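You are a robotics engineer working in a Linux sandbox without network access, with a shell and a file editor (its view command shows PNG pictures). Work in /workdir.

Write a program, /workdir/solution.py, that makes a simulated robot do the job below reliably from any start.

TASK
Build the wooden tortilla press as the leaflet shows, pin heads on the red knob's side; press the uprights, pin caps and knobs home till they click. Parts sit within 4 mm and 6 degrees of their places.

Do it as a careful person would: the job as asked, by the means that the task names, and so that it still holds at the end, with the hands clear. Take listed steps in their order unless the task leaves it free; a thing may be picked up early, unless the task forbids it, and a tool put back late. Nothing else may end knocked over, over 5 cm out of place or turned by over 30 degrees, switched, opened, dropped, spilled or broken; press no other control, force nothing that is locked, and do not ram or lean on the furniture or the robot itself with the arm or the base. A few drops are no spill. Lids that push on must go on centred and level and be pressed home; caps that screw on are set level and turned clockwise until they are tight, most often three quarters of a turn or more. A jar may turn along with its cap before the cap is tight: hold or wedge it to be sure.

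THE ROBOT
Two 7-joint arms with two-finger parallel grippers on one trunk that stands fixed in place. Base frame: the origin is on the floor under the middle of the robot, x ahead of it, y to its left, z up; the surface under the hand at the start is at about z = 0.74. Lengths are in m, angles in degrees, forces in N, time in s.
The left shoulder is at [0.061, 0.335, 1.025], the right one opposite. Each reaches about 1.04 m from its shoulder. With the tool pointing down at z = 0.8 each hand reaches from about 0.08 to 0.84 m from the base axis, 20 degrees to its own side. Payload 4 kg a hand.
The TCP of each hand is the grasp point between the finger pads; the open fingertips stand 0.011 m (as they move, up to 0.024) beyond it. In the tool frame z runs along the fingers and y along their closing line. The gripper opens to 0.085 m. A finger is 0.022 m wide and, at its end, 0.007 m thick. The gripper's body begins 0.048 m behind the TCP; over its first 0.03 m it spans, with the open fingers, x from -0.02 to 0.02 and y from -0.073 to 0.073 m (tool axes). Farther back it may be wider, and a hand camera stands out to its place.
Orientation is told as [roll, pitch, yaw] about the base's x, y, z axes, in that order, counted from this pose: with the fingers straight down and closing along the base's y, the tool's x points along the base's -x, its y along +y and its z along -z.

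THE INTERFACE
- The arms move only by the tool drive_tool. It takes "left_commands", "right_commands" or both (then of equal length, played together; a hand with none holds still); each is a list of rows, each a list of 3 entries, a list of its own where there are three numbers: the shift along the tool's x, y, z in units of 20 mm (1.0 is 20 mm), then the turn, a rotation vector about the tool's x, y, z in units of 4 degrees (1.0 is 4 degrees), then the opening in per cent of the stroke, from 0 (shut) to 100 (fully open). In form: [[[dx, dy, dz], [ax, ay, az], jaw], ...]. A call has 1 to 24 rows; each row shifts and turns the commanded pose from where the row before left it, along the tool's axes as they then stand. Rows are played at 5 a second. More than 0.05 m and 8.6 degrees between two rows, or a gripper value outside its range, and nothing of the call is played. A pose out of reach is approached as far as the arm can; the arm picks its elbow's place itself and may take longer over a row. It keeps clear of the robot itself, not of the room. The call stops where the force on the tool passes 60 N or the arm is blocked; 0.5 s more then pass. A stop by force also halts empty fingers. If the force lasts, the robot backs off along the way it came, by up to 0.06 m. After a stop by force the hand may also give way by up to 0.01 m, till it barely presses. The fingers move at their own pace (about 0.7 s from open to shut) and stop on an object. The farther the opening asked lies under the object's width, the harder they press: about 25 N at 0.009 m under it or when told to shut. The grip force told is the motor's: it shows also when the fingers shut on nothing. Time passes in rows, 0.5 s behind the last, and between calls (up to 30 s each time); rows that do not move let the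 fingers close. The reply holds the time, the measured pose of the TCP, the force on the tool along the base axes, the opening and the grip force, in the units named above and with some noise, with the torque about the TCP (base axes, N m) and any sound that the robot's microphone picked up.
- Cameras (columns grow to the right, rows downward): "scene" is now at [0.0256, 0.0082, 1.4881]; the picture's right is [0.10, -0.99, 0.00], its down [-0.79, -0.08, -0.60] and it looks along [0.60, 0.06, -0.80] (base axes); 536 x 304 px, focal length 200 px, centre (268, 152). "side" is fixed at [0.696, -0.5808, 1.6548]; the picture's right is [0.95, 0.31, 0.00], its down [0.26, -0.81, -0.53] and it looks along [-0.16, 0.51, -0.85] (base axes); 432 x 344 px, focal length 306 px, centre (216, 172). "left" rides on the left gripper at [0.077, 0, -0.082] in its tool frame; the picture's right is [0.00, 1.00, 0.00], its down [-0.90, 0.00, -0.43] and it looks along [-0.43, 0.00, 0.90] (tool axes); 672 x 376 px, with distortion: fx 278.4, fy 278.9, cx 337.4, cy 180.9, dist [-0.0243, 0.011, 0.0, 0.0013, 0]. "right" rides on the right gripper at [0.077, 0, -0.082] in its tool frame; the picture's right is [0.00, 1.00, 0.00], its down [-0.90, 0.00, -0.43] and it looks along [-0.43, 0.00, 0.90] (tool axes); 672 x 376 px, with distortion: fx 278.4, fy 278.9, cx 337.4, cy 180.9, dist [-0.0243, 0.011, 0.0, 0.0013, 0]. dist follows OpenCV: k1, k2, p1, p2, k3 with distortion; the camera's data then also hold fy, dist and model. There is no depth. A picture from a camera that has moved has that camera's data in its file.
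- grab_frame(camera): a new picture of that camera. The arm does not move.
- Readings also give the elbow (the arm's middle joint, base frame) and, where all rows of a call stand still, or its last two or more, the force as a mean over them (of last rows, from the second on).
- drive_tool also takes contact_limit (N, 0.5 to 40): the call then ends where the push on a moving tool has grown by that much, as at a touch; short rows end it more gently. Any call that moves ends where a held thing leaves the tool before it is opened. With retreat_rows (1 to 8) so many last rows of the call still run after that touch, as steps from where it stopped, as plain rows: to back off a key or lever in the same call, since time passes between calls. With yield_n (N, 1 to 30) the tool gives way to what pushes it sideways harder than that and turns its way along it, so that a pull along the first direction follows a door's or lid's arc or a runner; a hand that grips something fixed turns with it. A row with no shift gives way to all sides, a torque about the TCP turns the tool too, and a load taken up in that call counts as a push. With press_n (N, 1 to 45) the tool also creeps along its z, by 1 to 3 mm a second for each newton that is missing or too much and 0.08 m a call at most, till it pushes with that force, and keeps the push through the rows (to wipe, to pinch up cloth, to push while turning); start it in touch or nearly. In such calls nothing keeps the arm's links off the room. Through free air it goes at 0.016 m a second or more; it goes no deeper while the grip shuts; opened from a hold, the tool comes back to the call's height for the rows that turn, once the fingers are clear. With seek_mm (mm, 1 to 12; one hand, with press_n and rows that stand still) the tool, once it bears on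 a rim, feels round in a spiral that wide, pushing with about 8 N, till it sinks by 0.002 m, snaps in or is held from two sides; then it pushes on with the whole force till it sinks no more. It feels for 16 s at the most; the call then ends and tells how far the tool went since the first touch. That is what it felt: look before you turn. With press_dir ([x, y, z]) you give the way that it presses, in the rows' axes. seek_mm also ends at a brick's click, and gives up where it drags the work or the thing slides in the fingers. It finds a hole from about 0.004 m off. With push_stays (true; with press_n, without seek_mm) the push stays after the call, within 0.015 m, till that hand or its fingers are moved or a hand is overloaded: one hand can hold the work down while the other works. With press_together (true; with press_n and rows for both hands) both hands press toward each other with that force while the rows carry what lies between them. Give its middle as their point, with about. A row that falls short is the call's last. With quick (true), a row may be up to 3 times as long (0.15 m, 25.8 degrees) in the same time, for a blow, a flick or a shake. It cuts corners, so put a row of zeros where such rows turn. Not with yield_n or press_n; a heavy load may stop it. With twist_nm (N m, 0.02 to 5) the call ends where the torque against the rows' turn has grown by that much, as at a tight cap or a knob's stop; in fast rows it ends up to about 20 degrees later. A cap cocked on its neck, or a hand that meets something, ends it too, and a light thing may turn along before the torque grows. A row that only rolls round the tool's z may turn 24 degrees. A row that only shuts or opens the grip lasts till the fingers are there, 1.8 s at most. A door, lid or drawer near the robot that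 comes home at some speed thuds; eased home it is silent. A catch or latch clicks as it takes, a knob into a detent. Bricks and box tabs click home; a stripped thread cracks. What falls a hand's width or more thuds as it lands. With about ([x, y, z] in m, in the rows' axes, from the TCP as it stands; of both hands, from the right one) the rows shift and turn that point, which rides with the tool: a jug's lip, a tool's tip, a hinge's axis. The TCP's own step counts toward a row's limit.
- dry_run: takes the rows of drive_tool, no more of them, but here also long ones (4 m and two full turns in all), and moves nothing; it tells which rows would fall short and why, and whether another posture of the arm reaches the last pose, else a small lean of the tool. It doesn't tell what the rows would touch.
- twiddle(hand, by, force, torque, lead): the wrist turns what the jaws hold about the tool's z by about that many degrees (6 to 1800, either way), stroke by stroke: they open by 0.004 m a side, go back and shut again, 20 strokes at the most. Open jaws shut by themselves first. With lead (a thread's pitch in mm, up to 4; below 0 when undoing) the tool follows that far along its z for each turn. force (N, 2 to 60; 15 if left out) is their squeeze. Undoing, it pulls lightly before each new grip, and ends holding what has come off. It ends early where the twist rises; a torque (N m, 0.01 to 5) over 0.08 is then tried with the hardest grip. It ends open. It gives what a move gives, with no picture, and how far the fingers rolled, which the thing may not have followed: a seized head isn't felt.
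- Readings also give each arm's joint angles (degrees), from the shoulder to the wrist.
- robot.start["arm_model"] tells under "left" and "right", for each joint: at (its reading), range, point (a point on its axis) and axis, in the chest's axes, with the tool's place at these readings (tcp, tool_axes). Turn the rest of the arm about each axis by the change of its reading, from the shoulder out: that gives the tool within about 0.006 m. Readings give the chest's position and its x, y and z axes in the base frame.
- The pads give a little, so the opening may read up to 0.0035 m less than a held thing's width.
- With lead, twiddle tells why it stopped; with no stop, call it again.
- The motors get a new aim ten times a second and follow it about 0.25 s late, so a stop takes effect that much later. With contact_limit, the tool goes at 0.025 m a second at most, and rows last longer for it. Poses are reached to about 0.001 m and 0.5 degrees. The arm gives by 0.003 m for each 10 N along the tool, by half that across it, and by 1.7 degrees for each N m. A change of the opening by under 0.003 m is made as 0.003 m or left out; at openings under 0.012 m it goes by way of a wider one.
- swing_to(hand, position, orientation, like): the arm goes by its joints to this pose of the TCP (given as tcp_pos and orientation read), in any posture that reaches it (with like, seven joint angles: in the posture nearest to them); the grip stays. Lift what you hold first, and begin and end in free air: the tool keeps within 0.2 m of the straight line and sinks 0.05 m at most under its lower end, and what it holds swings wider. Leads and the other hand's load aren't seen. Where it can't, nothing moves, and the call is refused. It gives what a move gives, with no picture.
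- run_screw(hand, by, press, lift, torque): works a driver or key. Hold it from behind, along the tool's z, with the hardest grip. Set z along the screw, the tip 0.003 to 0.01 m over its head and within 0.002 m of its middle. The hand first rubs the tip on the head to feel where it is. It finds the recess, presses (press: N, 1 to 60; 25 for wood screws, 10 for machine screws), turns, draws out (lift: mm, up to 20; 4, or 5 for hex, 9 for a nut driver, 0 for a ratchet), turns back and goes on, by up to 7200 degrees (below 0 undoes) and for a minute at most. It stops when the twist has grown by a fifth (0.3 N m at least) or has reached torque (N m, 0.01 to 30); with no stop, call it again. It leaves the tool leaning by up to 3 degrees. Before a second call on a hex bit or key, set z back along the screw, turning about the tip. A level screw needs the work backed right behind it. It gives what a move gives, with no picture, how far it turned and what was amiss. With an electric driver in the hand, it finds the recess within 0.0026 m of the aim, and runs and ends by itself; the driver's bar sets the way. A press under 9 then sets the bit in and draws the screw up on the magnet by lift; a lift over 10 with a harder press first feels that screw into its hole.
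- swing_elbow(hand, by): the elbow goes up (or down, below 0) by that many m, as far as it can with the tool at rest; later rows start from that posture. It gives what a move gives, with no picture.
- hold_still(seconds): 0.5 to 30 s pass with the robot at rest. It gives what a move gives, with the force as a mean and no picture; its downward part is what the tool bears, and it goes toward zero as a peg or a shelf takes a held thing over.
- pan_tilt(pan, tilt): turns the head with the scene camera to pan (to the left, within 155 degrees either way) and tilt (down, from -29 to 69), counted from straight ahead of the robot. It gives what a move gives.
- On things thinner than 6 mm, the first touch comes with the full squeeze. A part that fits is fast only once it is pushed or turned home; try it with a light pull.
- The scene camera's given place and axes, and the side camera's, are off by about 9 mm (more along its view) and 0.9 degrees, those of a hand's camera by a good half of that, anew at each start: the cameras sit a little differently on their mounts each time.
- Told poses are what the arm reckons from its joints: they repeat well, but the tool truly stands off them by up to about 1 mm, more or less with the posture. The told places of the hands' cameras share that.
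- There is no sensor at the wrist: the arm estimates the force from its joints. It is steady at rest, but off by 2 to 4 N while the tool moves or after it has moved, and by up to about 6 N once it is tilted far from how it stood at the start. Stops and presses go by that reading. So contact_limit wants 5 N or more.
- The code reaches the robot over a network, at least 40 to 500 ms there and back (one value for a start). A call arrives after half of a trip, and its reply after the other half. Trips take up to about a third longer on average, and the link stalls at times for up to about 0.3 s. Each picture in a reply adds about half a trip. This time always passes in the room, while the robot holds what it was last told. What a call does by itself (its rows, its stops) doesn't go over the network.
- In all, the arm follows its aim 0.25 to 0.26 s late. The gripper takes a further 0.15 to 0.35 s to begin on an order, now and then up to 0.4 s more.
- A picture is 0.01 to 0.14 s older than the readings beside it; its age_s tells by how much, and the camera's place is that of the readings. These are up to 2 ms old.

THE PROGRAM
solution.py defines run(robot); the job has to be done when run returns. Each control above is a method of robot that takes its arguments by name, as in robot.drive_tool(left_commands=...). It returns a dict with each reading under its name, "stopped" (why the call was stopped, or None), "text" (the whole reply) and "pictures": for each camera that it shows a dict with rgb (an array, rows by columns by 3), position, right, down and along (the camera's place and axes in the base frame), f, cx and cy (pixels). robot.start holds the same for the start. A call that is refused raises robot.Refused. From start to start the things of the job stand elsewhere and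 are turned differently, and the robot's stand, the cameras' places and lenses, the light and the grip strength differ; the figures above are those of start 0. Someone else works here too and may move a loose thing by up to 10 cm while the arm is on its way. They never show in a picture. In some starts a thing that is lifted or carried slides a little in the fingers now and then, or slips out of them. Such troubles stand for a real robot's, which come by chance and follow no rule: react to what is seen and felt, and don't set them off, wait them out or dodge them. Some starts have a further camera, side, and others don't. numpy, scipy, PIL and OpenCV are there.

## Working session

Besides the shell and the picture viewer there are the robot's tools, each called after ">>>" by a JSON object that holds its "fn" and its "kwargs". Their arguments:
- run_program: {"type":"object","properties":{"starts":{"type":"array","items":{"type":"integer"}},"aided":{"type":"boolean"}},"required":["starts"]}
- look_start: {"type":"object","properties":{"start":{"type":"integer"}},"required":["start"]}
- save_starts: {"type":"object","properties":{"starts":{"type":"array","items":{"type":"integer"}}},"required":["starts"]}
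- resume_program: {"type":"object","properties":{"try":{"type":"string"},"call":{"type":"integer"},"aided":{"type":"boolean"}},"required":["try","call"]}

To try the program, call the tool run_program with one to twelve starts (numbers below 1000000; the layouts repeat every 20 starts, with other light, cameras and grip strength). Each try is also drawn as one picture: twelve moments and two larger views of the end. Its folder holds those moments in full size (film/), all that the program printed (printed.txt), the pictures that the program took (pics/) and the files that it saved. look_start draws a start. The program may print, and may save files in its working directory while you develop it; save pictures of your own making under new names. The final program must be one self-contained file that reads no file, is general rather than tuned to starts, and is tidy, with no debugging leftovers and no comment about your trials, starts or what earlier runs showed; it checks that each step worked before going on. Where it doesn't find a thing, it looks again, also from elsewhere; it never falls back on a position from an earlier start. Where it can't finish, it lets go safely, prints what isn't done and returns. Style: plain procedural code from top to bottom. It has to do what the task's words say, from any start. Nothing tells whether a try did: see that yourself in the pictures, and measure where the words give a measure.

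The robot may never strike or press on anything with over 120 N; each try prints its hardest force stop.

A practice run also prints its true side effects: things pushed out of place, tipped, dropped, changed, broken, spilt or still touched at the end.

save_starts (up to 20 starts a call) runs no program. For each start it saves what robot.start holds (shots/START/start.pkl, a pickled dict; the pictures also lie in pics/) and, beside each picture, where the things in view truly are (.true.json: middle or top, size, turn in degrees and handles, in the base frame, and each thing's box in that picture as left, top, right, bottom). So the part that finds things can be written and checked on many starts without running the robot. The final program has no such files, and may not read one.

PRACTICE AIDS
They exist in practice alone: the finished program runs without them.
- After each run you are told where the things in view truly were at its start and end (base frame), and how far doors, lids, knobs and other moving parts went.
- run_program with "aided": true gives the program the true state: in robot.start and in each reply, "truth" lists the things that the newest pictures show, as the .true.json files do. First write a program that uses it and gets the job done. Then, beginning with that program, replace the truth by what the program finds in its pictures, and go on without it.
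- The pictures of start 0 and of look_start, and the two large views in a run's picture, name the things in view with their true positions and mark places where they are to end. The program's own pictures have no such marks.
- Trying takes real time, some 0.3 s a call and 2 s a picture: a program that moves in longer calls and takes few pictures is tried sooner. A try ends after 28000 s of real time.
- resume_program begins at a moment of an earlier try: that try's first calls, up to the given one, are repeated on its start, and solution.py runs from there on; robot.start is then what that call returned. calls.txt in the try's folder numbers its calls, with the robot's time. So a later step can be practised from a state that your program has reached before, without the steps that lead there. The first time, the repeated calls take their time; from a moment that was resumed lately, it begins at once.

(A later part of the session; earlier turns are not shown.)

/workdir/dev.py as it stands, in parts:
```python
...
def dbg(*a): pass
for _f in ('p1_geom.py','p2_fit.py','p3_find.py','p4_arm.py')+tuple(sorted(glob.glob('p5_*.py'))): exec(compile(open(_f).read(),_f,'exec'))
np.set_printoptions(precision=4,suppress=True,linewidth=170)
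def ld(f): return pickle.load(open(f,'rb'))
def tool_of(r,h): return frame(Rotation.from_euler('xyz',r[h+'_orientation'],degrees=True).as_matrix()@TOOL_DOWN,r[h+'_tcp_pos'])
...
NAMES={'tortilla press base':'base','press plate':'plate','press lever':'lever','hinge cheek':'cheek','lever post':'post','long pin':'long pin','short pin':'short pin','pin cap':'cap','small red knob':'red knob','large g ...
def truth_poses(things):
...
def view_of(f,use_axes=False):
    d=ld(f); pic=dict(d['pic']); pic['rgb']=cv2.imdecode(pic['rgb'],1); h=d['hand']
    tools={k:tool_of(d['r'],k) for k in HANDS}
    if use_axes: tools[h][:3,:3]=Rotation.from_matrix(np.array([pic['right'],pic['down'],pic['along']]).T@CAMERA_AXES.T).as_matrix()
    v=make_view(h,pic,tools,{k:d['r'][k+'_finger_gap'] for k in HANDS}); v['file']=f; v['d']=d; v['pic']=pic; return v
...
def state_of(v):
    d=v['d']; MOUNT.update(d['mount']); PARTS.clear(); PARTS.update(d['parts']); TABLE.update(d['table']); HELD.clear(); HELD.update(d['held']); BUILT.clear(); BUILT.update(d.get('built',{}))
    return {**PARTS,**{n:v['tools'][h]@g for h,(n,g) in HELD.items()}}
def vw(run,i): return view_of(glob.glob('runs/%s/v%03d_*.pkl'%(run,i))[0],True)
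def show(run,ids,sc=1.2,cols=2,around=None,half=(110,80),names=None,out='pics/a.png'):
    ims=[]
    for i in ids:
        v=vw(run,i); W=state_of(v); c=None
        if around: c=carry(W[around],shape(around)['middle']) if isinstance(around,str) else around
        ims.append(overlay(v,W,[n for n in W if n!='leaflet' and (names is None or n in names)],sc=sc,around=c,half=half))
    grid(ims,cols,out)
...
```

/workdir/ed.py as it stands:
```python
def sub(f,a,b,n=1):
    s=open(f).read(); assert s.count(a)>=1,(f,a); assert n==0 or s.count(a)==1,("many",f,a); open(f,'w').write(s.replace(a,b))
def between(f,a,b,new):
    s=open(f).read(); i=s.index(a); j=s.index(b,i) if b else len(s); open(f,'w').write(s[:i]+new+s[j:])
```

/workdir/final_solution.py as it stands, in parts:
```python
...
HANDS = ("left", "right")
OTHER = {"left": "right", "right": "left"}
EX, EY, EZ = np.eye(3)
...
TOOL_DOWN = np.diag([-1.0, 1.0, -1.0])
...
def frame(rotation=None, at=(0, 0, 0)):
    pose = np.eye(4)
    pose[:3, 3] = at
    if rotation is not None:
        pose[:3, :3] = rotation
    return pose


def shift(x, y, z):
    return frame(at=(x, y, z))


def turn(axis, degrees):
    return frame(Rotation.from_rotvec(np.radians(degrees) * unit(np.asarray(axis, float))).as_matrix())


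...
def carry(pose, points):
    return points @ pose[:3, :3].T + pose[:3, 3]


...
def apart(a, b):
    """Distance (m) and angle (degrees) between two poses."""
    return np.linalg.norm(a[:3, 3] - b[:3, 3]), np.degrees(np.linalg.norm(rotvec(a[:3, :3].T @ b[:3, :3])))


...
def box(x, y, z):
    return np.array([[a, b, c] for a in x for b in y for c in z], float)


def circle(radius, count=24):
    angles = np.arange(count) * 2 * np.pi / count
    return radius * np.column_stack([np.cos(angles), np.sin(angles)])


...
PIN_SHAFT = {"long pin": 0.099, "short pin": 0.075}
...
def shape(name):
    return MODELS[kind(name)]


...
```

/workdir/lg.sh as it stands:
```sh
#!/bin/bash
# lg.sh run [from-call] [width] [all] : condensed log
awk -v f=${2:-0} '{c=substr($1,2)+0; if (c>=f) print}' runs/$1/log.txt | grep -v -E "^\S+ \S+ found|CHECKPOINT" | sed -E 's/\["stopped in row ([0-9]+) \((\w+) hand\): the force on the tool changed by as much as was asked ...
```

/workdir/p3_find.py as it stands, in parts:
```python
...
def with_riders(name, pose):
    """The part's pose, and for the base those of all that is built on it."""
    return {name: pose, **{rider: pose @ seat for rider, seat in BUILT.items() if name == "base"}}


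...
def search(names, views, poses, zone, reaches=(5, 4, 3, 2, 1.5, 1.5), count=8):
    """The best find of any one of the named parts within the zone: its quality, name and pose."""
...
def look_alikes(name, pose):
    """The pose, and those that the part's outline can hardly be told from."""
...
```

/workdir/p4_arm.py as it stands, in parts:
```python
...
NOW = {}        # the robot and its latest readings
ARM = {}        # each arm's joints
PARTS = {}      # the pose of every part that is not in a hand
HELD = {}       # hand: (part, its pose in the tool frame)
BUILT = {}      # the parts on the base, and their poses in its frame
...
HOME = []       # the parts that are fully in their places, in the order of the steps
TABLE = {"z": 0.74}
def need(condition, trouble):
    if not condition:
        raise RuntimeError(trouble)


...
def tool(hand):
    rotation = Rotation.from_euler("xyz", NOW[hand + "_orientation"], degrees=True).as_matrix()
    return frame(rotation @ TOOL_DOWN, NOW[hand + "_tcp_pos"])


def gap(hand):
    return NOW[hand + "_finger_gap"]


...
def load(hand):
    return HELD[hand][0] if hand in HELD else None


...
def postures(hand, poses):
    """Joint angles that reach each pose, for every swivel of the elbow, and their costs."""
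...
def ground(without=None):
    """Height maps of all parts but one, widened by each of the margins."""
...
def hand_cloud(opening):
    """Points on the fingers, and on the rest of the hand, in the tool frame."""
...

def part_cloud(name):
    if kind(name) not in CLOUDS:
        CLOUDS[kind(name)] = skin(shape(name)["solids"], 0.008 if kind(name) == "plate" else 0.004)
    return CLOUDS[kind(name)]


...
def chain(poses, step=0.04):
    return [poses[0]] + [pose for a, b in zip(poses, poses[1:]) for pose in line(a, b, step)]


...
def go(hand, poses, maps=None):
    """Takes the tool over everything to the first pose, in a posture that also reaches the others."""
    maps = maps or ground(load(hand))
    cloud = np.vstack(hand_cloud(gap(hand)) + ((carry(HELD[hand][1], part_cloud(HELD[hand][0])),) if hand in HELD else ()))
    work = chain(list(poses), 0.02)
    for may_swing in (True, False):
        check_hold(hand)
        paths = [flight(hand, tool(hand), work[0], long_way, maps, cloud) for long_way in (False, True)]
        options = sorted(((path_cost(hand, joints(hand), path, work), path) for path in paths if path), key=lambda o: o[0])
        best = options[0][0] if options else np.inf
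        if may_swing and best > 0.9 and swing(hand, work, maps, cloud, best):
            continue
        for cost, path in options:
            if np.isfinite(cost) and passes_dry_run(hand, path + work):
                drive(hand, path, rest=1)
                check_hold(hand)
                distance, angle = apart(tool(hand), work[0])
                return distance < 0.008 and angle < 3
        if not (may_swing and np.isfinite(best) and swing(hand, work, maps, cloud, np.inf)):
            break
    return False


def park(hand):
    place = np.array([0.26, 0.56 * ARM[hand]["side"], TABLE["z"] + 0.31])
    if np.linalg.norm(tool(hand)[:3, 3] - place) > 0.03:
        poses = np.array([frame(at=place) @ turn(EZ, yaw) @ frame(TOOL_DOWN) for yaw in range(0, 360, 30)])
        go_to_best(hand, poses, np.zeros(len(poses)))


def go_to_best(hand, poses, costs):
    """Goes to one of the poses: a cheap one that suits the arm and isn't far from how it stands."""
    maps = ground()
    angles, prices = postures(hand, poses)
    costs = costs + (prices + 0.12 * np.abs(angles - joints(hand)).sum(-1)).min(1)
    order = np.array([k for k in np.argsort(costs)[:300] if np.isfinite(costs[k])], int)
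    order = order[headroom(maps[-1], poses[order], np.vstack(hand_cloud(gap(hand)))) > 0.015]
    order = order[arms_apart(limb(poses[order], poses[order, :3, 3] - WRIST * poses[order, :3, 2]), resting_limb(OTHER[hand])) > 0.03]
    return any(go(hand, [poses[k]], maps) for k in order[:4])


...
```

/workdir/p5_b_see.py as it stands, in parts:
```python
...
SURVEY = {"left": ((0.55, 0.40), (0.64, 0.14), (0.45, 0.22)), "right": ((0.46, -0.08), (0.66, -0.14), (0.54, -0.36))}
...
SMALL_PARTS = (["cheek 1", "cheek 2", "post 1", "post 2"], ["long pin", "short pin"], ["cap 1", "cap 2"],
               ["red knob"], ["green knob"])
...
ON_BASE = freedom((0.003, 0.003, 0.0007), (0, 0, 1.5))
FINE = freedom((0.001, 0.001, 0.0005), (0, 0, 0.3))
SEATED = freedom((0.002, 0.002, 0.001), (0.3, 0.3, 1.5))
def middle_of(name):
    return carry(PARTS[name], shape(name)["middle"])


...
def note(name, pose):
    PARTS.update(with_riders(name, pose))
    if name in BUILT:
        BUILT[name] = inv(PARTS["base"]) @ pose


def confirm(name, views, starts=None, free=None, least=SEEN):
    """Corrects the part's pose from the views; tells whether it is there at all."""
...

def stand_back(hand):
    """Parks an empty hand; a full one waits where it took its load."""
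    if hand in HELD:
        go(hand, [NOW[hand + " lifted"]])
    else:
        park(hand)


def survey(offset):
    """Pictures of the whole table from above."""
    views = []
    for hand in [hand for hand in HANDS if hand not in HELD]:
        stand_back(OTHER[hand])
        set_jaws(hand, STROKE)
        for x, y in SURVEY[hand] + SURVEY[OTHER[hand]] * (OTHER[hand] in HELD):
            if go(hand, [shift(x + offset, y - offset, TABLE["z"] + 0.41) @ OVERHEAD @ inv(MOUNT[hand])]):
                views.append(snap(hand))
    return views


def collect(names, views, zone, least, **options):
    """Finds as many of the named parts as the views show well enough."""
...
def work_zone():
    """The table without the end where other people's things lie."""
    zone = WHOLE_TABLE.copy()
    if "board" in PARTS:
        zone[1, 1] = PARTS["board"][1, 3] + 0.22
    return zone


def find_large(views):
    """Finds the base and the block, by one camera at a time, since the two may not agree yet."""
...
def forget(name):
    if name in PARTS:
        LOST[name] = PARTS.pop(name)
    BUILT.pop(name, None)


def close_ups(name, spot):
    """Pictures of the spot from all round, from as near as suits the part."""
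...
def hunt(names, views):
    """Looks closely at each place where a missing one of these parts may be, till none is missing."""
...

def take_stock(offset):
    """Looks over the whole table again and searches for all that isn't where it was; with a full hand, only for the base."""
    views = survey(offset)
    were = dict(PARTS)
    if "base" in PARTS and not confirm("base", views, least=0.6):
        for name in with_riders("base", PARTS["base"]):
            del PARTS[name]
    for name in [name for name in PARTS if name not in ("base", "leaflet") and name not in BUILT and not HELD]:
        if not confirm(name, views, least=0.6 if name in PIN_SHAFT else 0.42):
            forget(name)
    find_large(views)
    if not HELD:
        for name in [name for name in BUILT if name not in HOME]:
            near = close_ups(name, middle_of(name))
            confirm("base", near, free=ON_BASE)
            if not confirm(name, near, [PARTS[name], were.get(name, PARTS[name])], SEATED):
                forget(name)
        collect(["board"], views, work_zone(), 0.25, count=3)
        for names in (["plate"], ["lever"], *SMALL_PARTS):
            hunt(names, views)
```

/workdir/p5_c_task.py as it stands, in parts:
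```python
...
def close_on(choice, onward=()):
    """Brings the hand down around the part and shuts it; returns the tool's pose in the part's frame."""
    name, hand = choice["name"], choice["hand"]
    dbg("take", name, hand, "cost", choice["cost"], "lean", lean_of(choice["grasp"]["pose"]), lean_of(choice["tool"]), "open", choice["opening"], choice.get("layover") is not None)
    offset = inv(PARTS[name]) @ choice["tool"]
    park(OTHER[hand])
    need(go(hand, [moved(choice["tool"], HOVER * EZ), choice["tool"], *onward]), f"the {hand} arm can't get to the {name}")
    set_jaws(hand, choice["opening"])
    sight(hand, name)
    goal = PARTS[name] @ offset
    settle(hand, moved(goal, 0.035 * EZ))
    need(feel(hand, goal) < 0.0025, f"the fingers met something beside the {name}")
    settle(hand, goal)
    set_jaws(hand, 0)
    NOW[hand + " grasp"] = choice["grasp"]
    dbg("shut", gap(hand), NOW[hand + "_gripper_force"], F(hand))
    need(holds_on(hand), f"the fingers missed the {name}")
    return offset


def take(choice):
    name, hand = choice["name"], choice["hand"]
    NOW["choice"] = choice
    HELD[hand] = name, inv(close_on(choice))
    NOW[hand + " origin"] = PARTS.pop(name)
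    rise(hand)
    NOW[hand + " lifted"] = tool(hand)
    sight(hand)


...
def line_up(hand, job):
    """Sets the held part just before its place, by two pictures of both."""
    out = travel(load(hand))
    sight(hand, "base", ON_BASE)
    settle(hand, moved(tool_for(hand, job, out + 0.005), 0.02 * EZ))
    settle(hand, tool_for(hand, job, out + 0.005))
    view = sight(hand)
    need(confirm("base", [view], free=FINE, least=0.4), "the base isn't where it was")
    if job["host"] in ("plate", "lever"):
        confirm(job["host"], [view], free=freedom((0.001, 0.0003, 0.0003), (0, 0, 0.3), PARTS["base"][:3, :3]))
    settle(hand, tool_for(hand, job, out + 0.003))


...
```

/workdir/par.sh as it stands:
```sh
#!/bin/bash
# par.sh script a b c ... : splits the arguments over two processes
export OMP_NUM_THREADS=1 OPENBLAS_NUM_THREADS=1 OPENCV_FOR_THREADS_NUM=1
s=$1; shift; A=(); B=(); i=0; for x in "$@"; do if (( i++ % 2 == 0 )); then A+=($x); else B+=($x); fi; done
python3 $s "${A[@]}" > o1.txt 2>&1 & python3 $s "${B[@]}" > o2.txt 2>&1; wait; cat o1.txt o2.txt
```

```bash
cd /workdir; ./lg.sh 025_start34 335 170 1 | awk '{c=substr($1,2)+0; if (c<560) print}' | grep -v -E "touch|felt|swing_to" | sed -n 1,75p
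```

```text
[335 508s/97] confirm base 0.7094 [0.3 0.1]
[335 508s/97] sight 50 base err [-0.2 -0.2 -0.3] tilt 0/0 
[335 508s/97] confirm cap 1 0.7349 [1.1 0. ]
[335 508s/97] sits cap 1 [1. -0.5 0.2] [0. -0.] cap 1 err [-0.1 -0.5 -0.2] tilt 90/90
[335 508s/97] STEP 5 red knob
[335 508s/99] take red knob right cost 0.2465 lean 15 15 open 0.042 False
[344 525s/100] confirm red knob 0.6969 [1.1 0. ]
[344 525s/100] sight 51 red knob err [0.1 0.1 -0.1] tilt 0/0 
[352 536s/100] shut 0.0273 30.7 [-0.4 1.4 -1. ]
[355 538s/100] grip red knob 0.8246 [-0.2 -0.2 0.4] [-0. -0.3 -0. ]
[355 538s/100] sight 52 red knob err [0.4 -0.4 -0.3] tilt 0/0
[355 538s/100] bring red knob 0.1031 0.036 15
[359 542s/100] grip red knob 0.4367 [-0.3 0.1 -0.5] [-0. 0. -0.]
[359 542s/101] grip again red knob 0.5185 [-2.2 0.1 5.1] [0. -12. 0.] 9.6914
[359 542s/101] confirm base 0.8617 [0.7 0.4]
[359 542s/101] sight 53 base err [0.4 0.1 -0.2] tilt 0/0 red knob err [0. -0.8 -1.2] tilt 0/8
[366 550s/102] grip red knob 0.4367 [0. 0. -0.2] [-0. 0.1 -0. ]
[366 550s/102] grip again red knob 0.5451 [0.7 -0. -0.7] [-0.1 -0.2 -0. ] 0.2934
[366 550s/102] sight 54 red knob err [-0. -0.9 -1.1] tilt 0/9
[366 550s/102] confirm base 0.8406 [0.2 0. ]
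[366 550s/102] confirm plate 0.8064 [0.2 0. ]
[371 558s/102] pressed [-0.6 0.1 13.2] [0.3 0.1] [1.2 -1. 9.3]
[376 564s/102] pressed [1.1 0.8 13.1] [0.1 0.2] [-1.2 -2.2 10.3]
[381 571s/103] pressed [-0.8 -0.9 13. ] [0. -0.4] [-1.7 -1.8 10.4]
[386 578s/103] pressed [1.5 -0.7 11.5] [-0.1 -0.1] [-2.8 -3.9 9.5]
[391 585s/103] pressed [-0.6 0.3 12.3] [-0.2 -0.1] [-3.9 -3.2 9.4]
[396 591s/103] pressed [1.6 0.2 10.1] [0.1 0. ] [-5. -1.5 9.8]
[401 598s/103] pressed [-1.6 -2.1 11.9] [-0.3 0. ] [-1.1 -1.8 11.3]
[406 610s/103] pressed [1.5 2. 6.7] [0.4 -0.3] [0.5 1. -0.3]
[408 611s/103] base check red knob 0.4986
[409 612s/103] TROUBLE the red knob doesn't go into its place
[435 649s/106] confirm base 0.7373 [2.3 0.1]
[435 649s/106] STEP 5 red knob
[438 657s/106] bring red knob 0.1 0.036 15
[442 660s/107] grip red knob 0.3485 [-0.1 0.3 0. ] [0. 0.2 0. ]
[442 660s/107] grip again red knob 0.4045 [-1.2 0.1 0.5] [0. 2.7 -0. ] 1.1928
[442 660s/107] confirm base 0.606 [0.6 0.1]
[442 660s/107] sight 61 base err [0.2 0.5 0.4] tilt 0/0 red knob err [0.7 -2.1 -2.9] tilt 0/20
[447 666s/108] grip red knob 0.4283 [0.1 0.2 -0. ] [-0. -0.3 -0. ]
[447 666s/108] grip again red knob 0.5075 [-2.9 0. 6.3] [0.1 -12.2 0. ] 10.1938
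[447 666s/108] sight 62 red knob err [0.8 -2.3 -2.8] tilt 0/19
[447 666s/108] confirm base 0.5466 [0.1 0. ]
[447 666s/108] confirm plate 0.4084 [1.8 0.3]
[450 671s/108] pressed [-0.2 0.3 11.4] [-0.2 -0.1] [-1.8 -3. 11.9]
[455 678s/108] pressed [1.1 0.4 9.8] [0. 0.] [-0.1 -1.8 10. ]
[460 685s/108] pressed [-0.4 -0.7 11.3] [0.1 0. ] [-1.2 -0.5 10.3]
[466 690s/109] base check red knob 0.4969
[467 693s/109] pressed home [0.1 1.3 -8.7] [-0.2 -0.4] [-2.6 -1.9 30.4]
[472 699s/109] confirm base 0.452 [0.4 0.2]
[472 699s/109] sight 64 base err [0.3 0.8 0.4] tilt 0/0 
[472 699s/109] confirm red knob 0.4105 [8. 0.5]
[472 699s/109] sits red knob [0.2 0.6 -7.9] [-0.2 -0.4] red knob err [2.3 -4.5 -10. ] tilt 0/0
[474 702s/110] poke red knob right 0 0.0712
[477 704s/110] confirm base 0.5983 [0.9 0.1]
[477 704s/110] sight 65 base err [-0. 1.4 -0.3] tilt 0/0 
[480 708s/110] TROUBLE the fingers met something above the red knob
[511 746s/113] confirm base 0.6933 [0.2 0.3]
[511 746s/113] confirm block 0.9174 [0.6 0. ]
[511 746s/114] confirm board 0.843 [0.3 0. ]
[511 746s/114] confirm lever 0.9218 [0.6 1.1]
[511 746s/114] confirm post 1 0.8693 [0.6 1.6]
[511 746s/114] confirm post 2 0.8243 [0.2 1. ]
[511 746s/114] confirm short pin 0.7709 [0.8 1.3]
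[511 746s/114] confirm cap 2 0.7454 [0.5 0.4]
[511 746s/114] confirm green knob 0.5315 [0.6 0.5]
[531 782s/117] confirm base 0.4917 [0.3 0.2]
[531 782s/117] confirm red knob 0.2538 [1.5 0. ]
[533 785s/118] dry run failed right [0.359 -0.0776 0.8899]
[550 808s/121] make out red knob [0.3851 -0.1195 0.8154] [0.83 0.82 0.82 0.82 0.81 0.81]
[550 808s/121] hunted red knob 0.8289 red knob err [-0.2 0.4 -2.6] tilt 0/0
[550 808s/122] STEP 5 red knob
[550 808s/123] take red knob right cost 0.2377 lean 15 15 open 0.042 False
[555 817s/123] confirm red knob 0.8059 [2.1 0. ]
[555 817s/123] sight 80 red knob err [-0.6 -1.7 -2.6] tilt 0/0 
```

```bash
cd /workdir; cat > t48.py <<'E'
from dev import *
fs=sorted(glob.glob('runs/025_start35/v*.pkl'))
for f in fs[118:132]:
    d=ld(f); print(f,d['call'],d['r']['clock'],[ (t['centre'],t['yaw']) for t in d['r']['truth'] if 'base' in t['name']], d['parts']['base'][:3,3])
show('025_start35',[77,119,120,121,122,127],sc=0.9,cols=2)
E
python3 t48.py
```

```text
runs/025_start35/v118_left.pkl 818 1229.0 [([0.562, -0.007, 0.756], -93.0)] [ 0.5626 -0.0084  0.7719]
runs/025_start35/v119_left.pkl 826 1237.7 [([0.562, -0.007, 0.756], -93.0)] [ 0.5626 -0.0072  0.7715]
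runs/025_start35/v120_left.pkl 832 1246.0 [([0.564, 0.012, 0.756], -99.0)] [ 0.5626 -0.0069  0.7714]
runs/025_start35/v121_right.pkl 843 1266.2 [([0.565, 0.009, 0.756], -98.0)] [ 0.5626 -0.0069  0.7714]
runs/025_start35/v122_left.pkl 849 1277.9 [([0.565, 0.009, 0.756], -98.0)] [0.5075 0.0614 0.772 ]
runs/025_start35/v123_left.pkl 854 1283.9 [([0.565, 0.009, 0.756], -98.0)] [0.5075 0.0614 0.772 ]
runs/025_start35/v124_left.pkl 859 1289.8 [([0.565, 0.009, 0.756], -98.0)] [0.5075 0.0614 0.772 ]
runs/025_start35/v125_left.pkl 867 1299.5 [([0.565, 0.009, 0.756], -98.0)] [0.5075 0.0614 0.772 ]
runs/025_start35/v126_left.pkl 872 1307.5 [([0.565, 0.009, 0.756], -98.0)] [0.5075 0.0614 0.772 ]
runs/025_start35/v127_right.pkl 881 1323.2 [([0.565, 0.009, 0.756], -98.0)] [0.5075 0.0614 0.772 ]
runs/025_start35/v128_right.pkl 885 1326.6 [([0.565, 0.009, 0.756], -98.0)] [0.5075 0.0614 0.772 ]
runs/025_start35/v129_right.pkl 891 1338.1 [([0.565, 0.009, 0.756], -98.0)] [0.5075 0.0614 0.772 ]
runs/025_start35/v130_left.pkl 898 1353.6 [([0.565, 0.009, 0.756], -98.0)] [0.5663 0.0088 0.772 ]
runs/025_start35/v131_left.pkl 903 1359.6 [([0.565, 0.009, 0.756], -98.0)] [0.5663 0.0088 0.772 ]
```

View /workdir/pics/a.png

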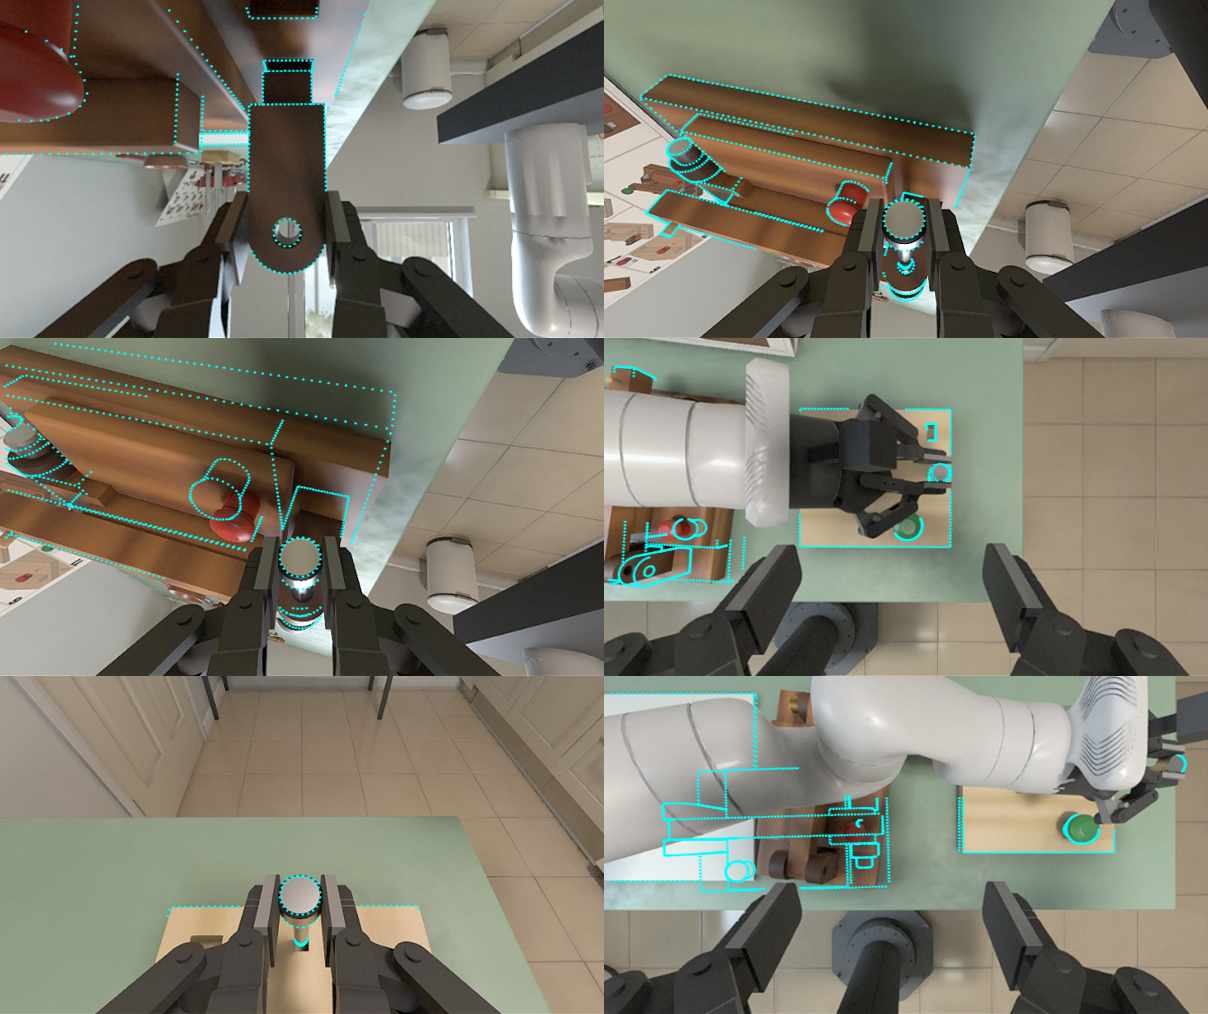

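```bash
cd /workdir; cat > t49.py <<'E'
from dev import *
import re
# all full surveys taken in recoveries
ev=[]
for run in sorted(glob.glob('runs/02[1-5]_*')):
    fs=sorted(glob.glob(run+'/v*.pkl')); cur=[]
    for f in fs[14:]:
        d=ld(f); h=d['hand']; r=d['r']; cam=tool_of(r,h)@d['mount'][h]
        if abs(cam[2,3]-1.15)<0.004 and cam[2,2]<-0.995: cur.append(f)
        else:
            if len(cur)>=3: ev.append(cur)
            cur=[]
pickle.dump(ev,open('surveys.pkl','wb'))
for e in ev: d=ld(e[0]); print(e[0],len(e),len(d['built']),list(d['held']))
E
python3 t49.py
```

```text
runs/021_start10/v015_left.pkl 6 0 []
runs/021_start10/v023_left.pkl 6 0 []
runs/021_start10/v033_left.pkl 6 0 []
runs/021_start10/v050_left.pkl 6 1 []
runs/021_start10/v081_left.pkl 6 4 []
runs/021_start7/v018_left.pkl 6 0 []
runs/021_start7/v028_left.pkl 6 0 []
runs/021_start7/v060_left.pkl 18 3 []
runs/021_start8/v018_left.pkl 6 0 []
runs/021_start8/v028_left.pkl 6 0 []
runs/021_start8/v106_left.pkl 6 9 []
runs/021_start8/v114_left.pkl 6 9 []
runs/021_start9/v018_left.pkl 6 0 []
runs/021_start9/v028_left.pkl 6 0 []
runs/021_start9/v042_left.pkl 6 1 []
runs/021_start9/v055_left.pkl 6 1 []
runs/021_start9/v075_left.pkl 12 3 []
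runs/021_start9/v088_left.pkl 12 3 []
runs/022_start11/v017_left_0_shortpin_s.pkl 6 0 []
runs/022_start11/v029_left_1_redknob_s.pkl 6 0 []
runs/022_start11/v042_left_3_longpin_s.pkl 6 0 []
runs/022_start11/v054_left_4_post2_s.pkl 6 0 []
runs/022_start11/v066_left_5_post1_s.pkl 6 0 []
runs/022_start11/v078_left_6_greenknob_s.pkl 6 0 []
runs/022_start11/v087_left_7_plate_s.pkl 6 0 []
runs/022_start12/v017_left_0_redknob_s.pkl 6 0 []
runs/022_start12/v029_left_1_post1_s.pkl 6 0 []
runs/022_start12/v042_left_3_longpin_s.pkl 6 0 []
runs/022_start12/v054_left_4_cap2_s.pkl 6 0 []
runs/022_start12/v066_left_5_cap1_s.pkl 6 0 []
runs/022_start12/v078_left_6_shortpin_s.pkl 6 0 []
runs/022_start12/v090_left_7_plate_s.pkl 6 0 []
runs/022_start13/v017_left_0_post2_s.pkl 6 0 []
runs/022_start13/v029_left_1_cap2_s.pkl 6 0 []
runs/022_start13/v041_left_2_post1_s.pkl 6 0 []
runs/022_start13/v053_left_3_greenknob_s.pkl 6 0 []
runs/022_start13/v065_left_4_cap1_s.pkl 6 0 []
runs/022_start13/v077_left_5_longpin_s.pkl 6 0 []
runs/022_start13/v089_left_6_redknob_s.pkl 6 0 []
runs/022_start13/v101_left_7_plate_s.pkl 6 0 []
runs/022_start14/v017_left_0_longpin_s.pkl 6 0 []
runs/022_start14/v029_left_1_redknob_s.pkl 6 0 []
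runs/022_start14/v041_left_2_cap1_s.pkl 6 0 []
runs/022_start14/v053_left_3_post2_s.pkl 6 0 []
runs/022_start14/v065_left_4_greenknob_s.pkl 6 0 []
runs/022_start14/v077_left_5_post1_s.pkl 6 0 []
runs/022_start14/v089_left_6_shortpin_s.pkl 6 0 []
runs/022_start14/v101_left_7_lever_s.pkl 6 0 []
runs/022_start15/v017_left_0_post2_s.pkl 6 0 []
runs/022_start15/v029_left_1_greenknob_s.pkl 6 0 []
runs/022_start15/v041_left_2_post1_s.pkl 6 0 []
runs/022_start15/v053_left_3_redknob_s.pkl 6 0 []
runs/022_start15/v065_left_4_cap2_s.pkl 6 0 []
runs/022_start15/v077_left_5_cap1_s.pkl 6 0 []
runs/022_start15/v091_left_7_lever_s.pkl 6 0 []
runs/022_start16/v017_left_0_post1_s.pkl 6 0 []
runs/022_start16/v029_left_1_shortpin_s.pkl 6 0 []
runs/022_start16/v041_left_2_cap1_s.pkl 5 0 []
runs/022_start16/v052_left_3_redknob_s.pkl 6 0 []
runs/022_start16/v061_left_4_cap2_s.pkl 6 0 []
runs/022_start16/v073_left_5_greenknob_s.pkl 6 0 []
runs/022_start16/v085_left_6_longpin_s.pkl 6 0 []
runs/022_start16/v097_left_7_lever_s.pkl 6 0 []
runs/023_start10/v029_left.pkl 6 1 []
runs/023_start10/v039_left.pkl 6 1 []
runs/023_start10/v049_left.pkl 6 1 []
runs/023_start11/v043_left.pkl 6 4 []
runs/023_start12/v027_left.pkl 6 1 []
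runs/023_start12/v041_left.pkl 6 1 []
runs/023_start12/v051_left.pkl 6 1 []
runs/023_start7/v030_left.pkl 6 1 []
runs/023_start7/v040_left.pkl 6 1 []
runs/023_start7/v050_left.pkl 6 1 []
runs/023_start9/v060_left.pkl 6 5 []
runs/023_start9/v084_left.pkl 6 7 []
runs/023_start9/v100_left.pkl 6 7 []
runs/023_start9/v124_left.pkl 6 9 []
runs/024_start16/v016_left.pkl 6 0 []
runs/025_start30/v083_left.pkl 6 9 []
runs/025_start32/v076_left.pkl 6 8 []
runs/025_start33/v047_left.pkl 6 4 []
runs/025_start33/v065_left.pkl 6 4 []
runs/025_start33/v102_left.pkl 6 6 []
runs/025_start33/v122_left.pkl 13 7 ['right']
runs/025_start33/v137_left.pkl 6 7 []
runs/025_start34/v056_left.pkl 5 5 ['right']
runs/025_start34/v066_left.pkl 6 6 []
runs/025_start35/v045_left.pkl 6 4 []
runs/025_start35/v078_left.pkl 4 6 ['right']
runs/025_start35/v088_left.pkl 6 7 []
runs/025_start35/v103_left.pkl 3 7 ['right']
runs/025_start35/v127_right.pkl 3 9 ['left']
```

```bash
cd /workdir; cat > e.py <<'E'
from ed import *
f='p4_arm.py'
sub(f,'''def part_cloud(name):''','''def burden(hand):
    """Points on the hand and on what it holds, in the tool frame."""
    return np.vstack(hand_cloud(gap(hand)) + ((carry(HELD[hand][1], part_cloud(load(hand))),) if hand in HELD else ()))


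def part_cloud(name):''')
sub(f,'''    maps = maps or ground(load(hand))
    cloud = np.vstack(hand_cloud(gap(hand)) + ((carry(HELD[hand][1], part_cloud(HELD[hand][0])),) if hand in HELD else ()))
    work = chain(list(poses), 0.02)
''','''    maps, cloud, work = maps or ground(load(hand)), burden(hand), chain(list(poses), 0.02)
''')
between(f,'def park(hand):','def go_to_best','''def park(hand):
    """Takes the hand to its own side: an empty one clear of the table, a full one low over it."""
    side = ARM[hand]["side"]
    places = np.array([(0.26, 0.56 * side, TABLE["z"] + 0.31)])
    if hand in HELD:
        places = box((0.5, 0.58), PARTS["base"][1, 3] + side * np.array([0.28, 0.33]), TABLE["z"] + np.arange(0.07, 0.25, 0.04))
    if np.linalg.norm(tool(hand)[:3, 3] - places, axis=1).min() > 0.03:
        poses = np.array([frame(at=place) @ turn(EZ, yaw) @ frame(TOOL_DOWN) for place in places for yaw in range(0, 360, 30)])
        go_to_best(hand, poses, 5 * poses[:, 2, 3])


''')
sub(f,'''    maps = ground()
    angles, prices = postures(hand, poses)''','''    maps = ground(load(hand))
    angles, prices = postures(hand, poses)''')
sub(f,'''np.vstack(hand_cloud(gap(hand)))) > 0.015]''','''burden(hand)) > 0.015]''')
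f='p5_b_see.py'
between(f,'def stand_back(','def survey(','')
sub(f,'        stand_back(OTHER[hand])','        park(OTHER[hand])')
sub(f,'SURVEY[hand] + SURVEY[OTHER[hand]] * (OTHER[hand] in HELD):','SURVEY[hand]:')
between(f,'def take_stock(',None,'''def find_base(views):
    """Finds the base again, with all that is built on it: where it was, by its colour, or near where it was."""
    last = PARTS["base"]
    if not confirm("base", views, least=0.62):
        others = {name: pose for name, pose in PARTS.items() if name not in with_riders("base", last)}
        pose = search(["base"], views, others, work_zone(), reaches=(16, 10, 6, 4, 3, 2), count=3)[2]
        near = [last @ shift(x, y, 0) @ turn(EZ, yaw) for x, y in circle(0.018, 6) for yaw in (-5, 5)]
        need(confirm("base", views, [last] + near + look_alikes("base", last if pose is None else pose), least=0.5), "the base isn't found")


def take_stock(offset):
    """Looks over the whole table again and searches for all that isn't where it was; with a full hand, only for the base."""
    views, were = survey(offset), dict(PARTS)
    find_base(views)
    if HELD:
        return
    for name in [name for name in PARTS if name not in ("base", "leaflet") and name not in BUILT]:
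        if not confirm(name, views, least=0.6 if name in PIN_SHAFT else 0.42):
            forget(name)
    find_large(views)
    for name in [name for name in BUILT if name not in HOME]:
        near = close_ups(name, middle_of(name))
        confirm("base", near, free=ON_BASE)
        if not confirm(name, near, [PARTS[name], were[name]], SEATED):
            forget(name)
    collect(["board"], views, work_zone(), 0.25, count=3)
    for names in (["plate"], ["lever"], *SMALL_PARTS):
        hunt(names, views)
''')
f='p5_c_task.py'
sub(f,'''    NOW[hand + " lifted"] = tool(hand)\n''','')
sub(f,'''free=FINE, least=0.4), "the base''','''free=FINE, least=0.3), "the base''')
E
python3 e.py; cat > t50.py <<'E'
from dev import *
import dev
ev=ld('surveys.pkl'); ev=[e for e in ev if len(ld(e[0])['built'])>0 and len(e)<=6]
rng=np.random.default_rng(1)
for k in map(int,sys.argv[1:]):
  if k>=len(ev): break
  e=ev[k]; vs=[view_of(f,True) for f in e]
  for h in HANDS:
    own=[v for v in vs if v['hand']==h]
    if not own: continue
    state_of(own[0]); T=truth_poses([t for v in own for t in v['d']['r']['truth'] if 'base' in t['name']][:1])['base']
    for big in (0,1):
        state_of(own[0]); r=(0.025,0.1)[big]*rng.uniform(.5,1); a=rng.uniform(0,6.3)
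        note('base',T@shift(r*np.cos(a),r*np.sin(a),0)@turn(EZ,rng.uniform(-1,1)*(8,25)[big]))
        Q=[]; dev.dbg=lambda *a: Q.append(round(float(a[2]),2)); t=time.time()
        try: find_base(own); res=(np.array(apart(PARTS['base'],T))*(1000,1)).round(1)
        except RuntimeError: res='FAIL'
        print(e[0][5:22],len(BUILT),h,len(own),big,Q,res,'%.0fs'%(time.time()-t),flush=True)
E
./par.sh t50.py $(seq 0 35) > t50.txt; awk '{print}' t50.txt | cut -c1-100 | awk '/FAIL/ || !/\[[0-2]\.[0-9 ] *0\.[0-9 ]*\]/' ; wc -l t50.txt; shuf -n 12 t50.txt
```

```text
Traceback (most recent call last):
  File "/workdir/t50.py", line 16, in <module>
    try: find_base(own); res=(np.array(apart(PARTS['base'],T))*(1000,1)).round(1)
         ~~~~~~~~~^^^^^
  File "p5_b_see.py", line 190, in find_base
    if not confirm("base", views, least=0.62):
           ~~~~~~~^^^^^^^^^^^^^^^^^^^^^^^^^^^
  File "p5_b_see.py", line 47, in confirm
    quality, pose = refit(name, views, world(), starts or [PARTS[name]], free)
                                       ~~~~~^^
  File "p4_arm.py", line 57, in world
    return {**PARTS, **{name: tool(hand) @ grip for hand, (name, grip) in HELD.items()}}
                              ~~~~^^^^^^
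  File "p4_arm.py", line 28, in tool
    rotation = Rotation.from_euler("xyz", NOW[hand + "_orientation"], degrees=True).as_matrix()
                                          ~~~^^^^^^^^^^^^^^^^^^^^^^^
KeyError: 'right_orientation'
Traceback (most recent call last):
  File "/workdir/t50.py", line 16, in <module>
    try: find_base(own); res=(np.array(apart(PARTS['base'],T))*(1000,1)).round(1)
         ~~~~~~~~~^^^^^
  File "p5_b_see.py", line 190, in find_base
    if not confirm("base", views, least=0.62):
           ~~~~~~~^^^^^^^^^^^^^^^^^^^^^^^^^^^
  File "p5_b_see.py", line 47, in confirm
    quality, pose = refit(name, views, world(), starts or [PARTS[name]], free)
                                       ~~~~~^^
  File "p4_arm.py", line 57, in world
    return {**PARTS, **{name: tool(hand) @ grip for hand, (name, grip) in HELD.items()}}
                              ~~~~^^^^^^
  File "p4_arm.py", line 28, in tool
    rotation = Rotation.from_euler("xyz", NOW[hand + "_orientation"], degrees=True).as_matrix()
                                          ~~~^^^^^^^^^^^^^^^^^^^^^^^
KeyError: 'right_orientation'
142 t50.txt
023_start9/v060_l 5 left 3 0 [0.51, 0.8] [0.6 0.1] 5s
023_start7/v030_l 1 left 3 0 [0.2, 0.88] [0.2 0.4] 2s
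021_start10/v081_ 4 right 3 1 [0.36, 0.77] [0.5 0.1] 7s
023_start9/v100_l 7 left 3 0 [0.29, 0.81] [0.5 0.1] 6s
023_start9/v100_l 7 left 3 1 [0.16, 0.81] [0.5 0.1] 6s
023_start12/v041_ 1 left 3 1 [0.09, 0.97] [0.5 0.1] 2s
025_start33/v102_ 6 left 3 0 [0.31, 0.8] [1.5 0.2] 5s
023_start9/v124_l 9 left 3 0 [0.34, 0.77] [1.  0.1] 7s
021_start10/v050_ 1 left 3 1 [0.07, 0.97] [0.6 0. ] 3s
021_start8/v106_l 9 right 3 1 [0.14, 0.73] [0.7 0.1] 9s
023_start12/v051_ 1 left 3 0 [0.22, 0.95] [0.7 0.1] 3s
  File "p4_arm.py", line 28, in tool
```

```bash
cd /workdir; sed -i 's/state_of(own\[0\]); r=/state_of(own[0]); NOW.update(own[0]["d"]["r"]); r=/' t50.py; ./par.sh t50.py $(seq 28 35) 
```

```text
025_start35/v045_ 4 left 3 0 [0.27, 0.88] [0.6 0.2] 5s
025_start35/v045_ 4 left 3 1 [0.13, 0.88] [0.6 0.2] 4s
025_start35/v045_ 4 right 3 0 [0.19, 0.84] [2.  0.2] 6s
025_start35/v045_ 4 right 3 1 [0.27, 0.84] [2.  0.2] 7s
025_start35/v088_ 7 left 3 0 [0.25, 0.88] [0.8 0.3] 8s
025_start35/v088_ 7 left 3 1 [0.12, 0.88] [0.8 0.3] 5s
025_start35/v088_ 7 right 3 0 [0.43, 0.82] [1.4 0.3] 7s
025_start35/v088_ 7 right 3 1 [0.16, 0.82] [1.4 0.3] 6s
025_start35/v127_ 9 right 3 0 [0.25, 0.77] [1.3 0.2] 7s
025_start35/v127_ 9 right 3 1 [0.09, 0.77] [1.3 0.2] 6s
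025_start35/v078_ 6 left 4 0 [0.25, 0.88] [0.7 0.3] 7s
025_start35/v078_ 6 left 4 1 [0.12, 0.88] [0.7 0.3] 6s
025_start35/v103_ 7 left 3 0 [0.22, 0.88] [0.7 0.3] 9s
025_start35/v103_ 7 left 3 1 [0.33, 0.88] [0.7 0.3] 8s
```

```bash
cd /workdir; ./lg.sh 025_start34 555 170 1 | awk '{c=substr($1,2)+0; if (c<640) print}' | grep -v -E "swing_to" | sed -n 1,40p; cat > t51.py <<'E'
from dev import *
for i in (50,53,55,61,62,63,64,65,72,80,82,83,84,85):
    v=vw('025_start34',i); W=state_of(v); T={NAMES.get(t['name']):t for t in v['d']['r']['truth']}
    print(i,v['d']['call'],*['%s %s %s %s err %s'%(n,T[n]['centre'],T[n]['yaw'],T[n]['tilt'],((carry(W[n],shape(n)['middle'])-T[n]['centre'])*1000).round(1)) for n in ('plate','red knob') if n in T and n in W])
E
python3 t51.py
```

```text
[555 817s/123] confirm red knob 0.8059 [2.1 0. ]
[555 817s/123] sight 80 red knob err [-0.6 -1.7 -2.6] tilt 0/0 
[563 828s/123] shut 0.0275 31.3 [-0.3 2.5 -0.3]
[566 830s/124] grip red knob 0.5161 [-0.4 -0.1 -0.5] [-0.1 -0.2 0. ]
[566 830s/124] grip again red knob 0.7756 [-0.3 -0.1 0.7] [-0.2 -4.6 0.1] 1.8505
[566 830s/124] sight 81 red knob err [0. -1.2 -1.9] tilt 0/2
[566 830s/125] bring red knob 0.0271 0.036 15
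[570 833s/125] grip red knob 0.5316 [-0.1 0. -0.1] [-0. -0.2 0. ]
[570 833s/125] grip again red knob 0.7232 [-2.9 0.1 2.8] [0.2 -0.5 -0.1] 2.0151
[570 833s/126] confirm base 0.5213 [0.6 0. ]
[570 833s/126] sight 82 base err [-0.1 1. -0.1] tilt 0/0 red knob err [-0. -1.6 -1.8] tilt 0/2
[577 841s/126] grip red knob 0.5844 [-0.2 -0.1 0.2] [-0.1 -0.4 0. ]
[577 841s/126] sight 83 red knob err [-0. -1.7 -1.6] tilt 0/2
[577 841s/126] confirm base 0.5638 [0.1 0. ]
[577 841s/126] confirm plate 0.3419 [0.5 0.1]
[581 846s/126] {'contact_limit': 7} [touch 3]
[581 846s/126] felt [-0.3 -1. 10. ] [-0.1 -0. ] [0. 2. -0.9]
[582 848s/126] pressed [-0. -0.4 0.3] [-0.2 -0. ] [-4.3 2. 9.9]
[584 849s/127] base check red knob 0.608
[585 852s/127] {'press_n': 36} ['heard: snap']
[585 852s/127] pressed home [-1.1 -0.6 -7.7] [0.1 -0.2] [-6.9 -1.6 36.1]
[590 858s/127] confirm base 0.5141 [0.4 0. ]
[590 858s/127] sight 85 base err [-0.2 1.3 -0.1] tilt 0/0 
[590 858s/127] confirm red knob 0.6608 [1.4 0. ]
[590 858s/127] sits red knob [-0.7 -1.1 -0.5] [-0. -0.] red knob err [-0.6 -0.7 -2. ] tilt 0/0
[590 858s/127] STEP 6 post
[590 858s/134] take post 2 right cost 0.2055 lean 0 0 open 0.032 False
[595 872s/134] confirm post 2 0.8589 [0.8 0.6]
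[595 872s/134] sight 86 post 2 err [-0.3 0.2 -0. ] tilt 0/0 
[602 882s/134] shut 0.018 30.5 [-1.2 0.4 0.8]
[605 884s/134] grip post 2 0.8265 [-0.6 -0.2 0.1] [-0.1 0.3 -0.1]
[605 884s/134] sight 87 post 2 err [-0.8 0.3 -0.2] tilt 0/0
[605 884s/134] bring post 2 0.1834 0.026 0
[609 890s/135] grip post 2 0.8182 [-0. -0.1 0.6] [0.1 -0.2 -0.1]
[609 890s/135] confirm base 0.5389 [0.7 0.3]
[609 890s/135] sight 88 base err [0.3 0.9 0. ] tilt 0/0 post 2 err [-0.4 0.4 -1.7] tilt 0/0
[615 896s/135] grip post 2 0.8226 [-0. 0. 0.1] [0. -0.1 -0. ]
[615 896s/135] sight 89 post 2 err [-1. 0.8 -1.7] tilt 0/0
[615 896s/135] confirm base 0.5159 [0.4 0.1]
[618 900s/135] {'contact_limit': 7} [touch 3]
50 335 plate [0.477, -0.09, 0.795] -106.0 0 err [ 0.2 -0.9  0.4] red knob [0.405, -0.305, 0.782] -90.0 0 err [ 0.5  1.1 -0.1]
53 359 plate [0.477, -0.09, 0.795] -106.0 0 err [-0.  -0.8  0.2] red knob [0.387, -0.124, 0.849] -76.0 8 err [-0.3 -0.5 -1.6]
55 408 plate [0.479, -0.087, 0.795] -107.0 0 err [-1.6 -3.7 -0.1] red knob [0.388, -0.124, 0.814] -76.0 20 err [ 0.1 -1.8 -2.2]
61 442 plate [0.479, -0.087, 0.795] -107.0 0 err [ 0.1 -2.2  0.3] red knob [0.388, -0.12, 0.851] -77.0 20 err [ 0.5 -2.2 -2.9]
62 447 plate [0.479, -0.087, 0.795] -107.0 0 err [ 0.4 -2.4  0.7] red knob [0.388, -0.12, 0.826] -77.0 19 err [ 0.7 -2.5 -2.8]
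63 466 plate [0.479, -0.086, 0.795] -108.0 0 err [ 0.4 -3.4  0.8] red knob [0.387, -0.122, 0.812] -77.0 19 err [ 0.9 -1.7 -2.3]
64 472 plate [0.479, -0.086, 0.795] -107.0 0 err [ 0.4 -3.4  0.8] red knob [0.387, -0.118, 0.808] -71.0 0 err [ 1.6 -4.4 -1.9]
65 477 plate [0.479, -0.086, 0.795] -107.0 0 err [ 0.5 -3.   0.7] red knob [0.387, -0.118, 0.808] -71.0 0 err [  2.3  -4.5 -10. ]
72 517 plate [0.479, -0.086, 0.795] -107.0 0 err [ 0.3 -2.6  0.3] red knob [0.387, -0.118, 0.808] -71.0 0 err [  1.9  -3.8 -10.4]
80 555 plate [0.479, -0.086, 0.795] -107.0 0 err [ 0.5 -2.5  0.1] red knob [0.387, -0.118, 0.808] -71.0 0 err [-0.2  0.4 -2.6]
82 570 plate [0.479, -0.087, 0.795] -108.0 0 err [ 0.5 -1.5  0.1] red knob [0.389, -0.121, 0.849] -65.0 2 err [-0.  -1.4 -1.9]
83 577 plate [0.479, -0.087, 0.795] -108.0 0 err [ 0.1 -1.8  0.2] red knob [0.388, -0.121, 0.824] -65.0 2 err [ 0.  -1.4 -1.5]
84 584 plate [0.48, -0.087, 0.795] -107.0 0 err [-1.  -1.9  0.3] red knob [0.388, -0.12, 0.808] -65.0 2 err [-0.1 -1.8 -2.1]
85 590 plate [0.479, -0.087, 0.795] -107.0 0 err [ 0.  -1.9  0.3] red knob [0.388, -0.12, 0.807] -65.0 0 err [ 0.2 -2.  -1.4]
```

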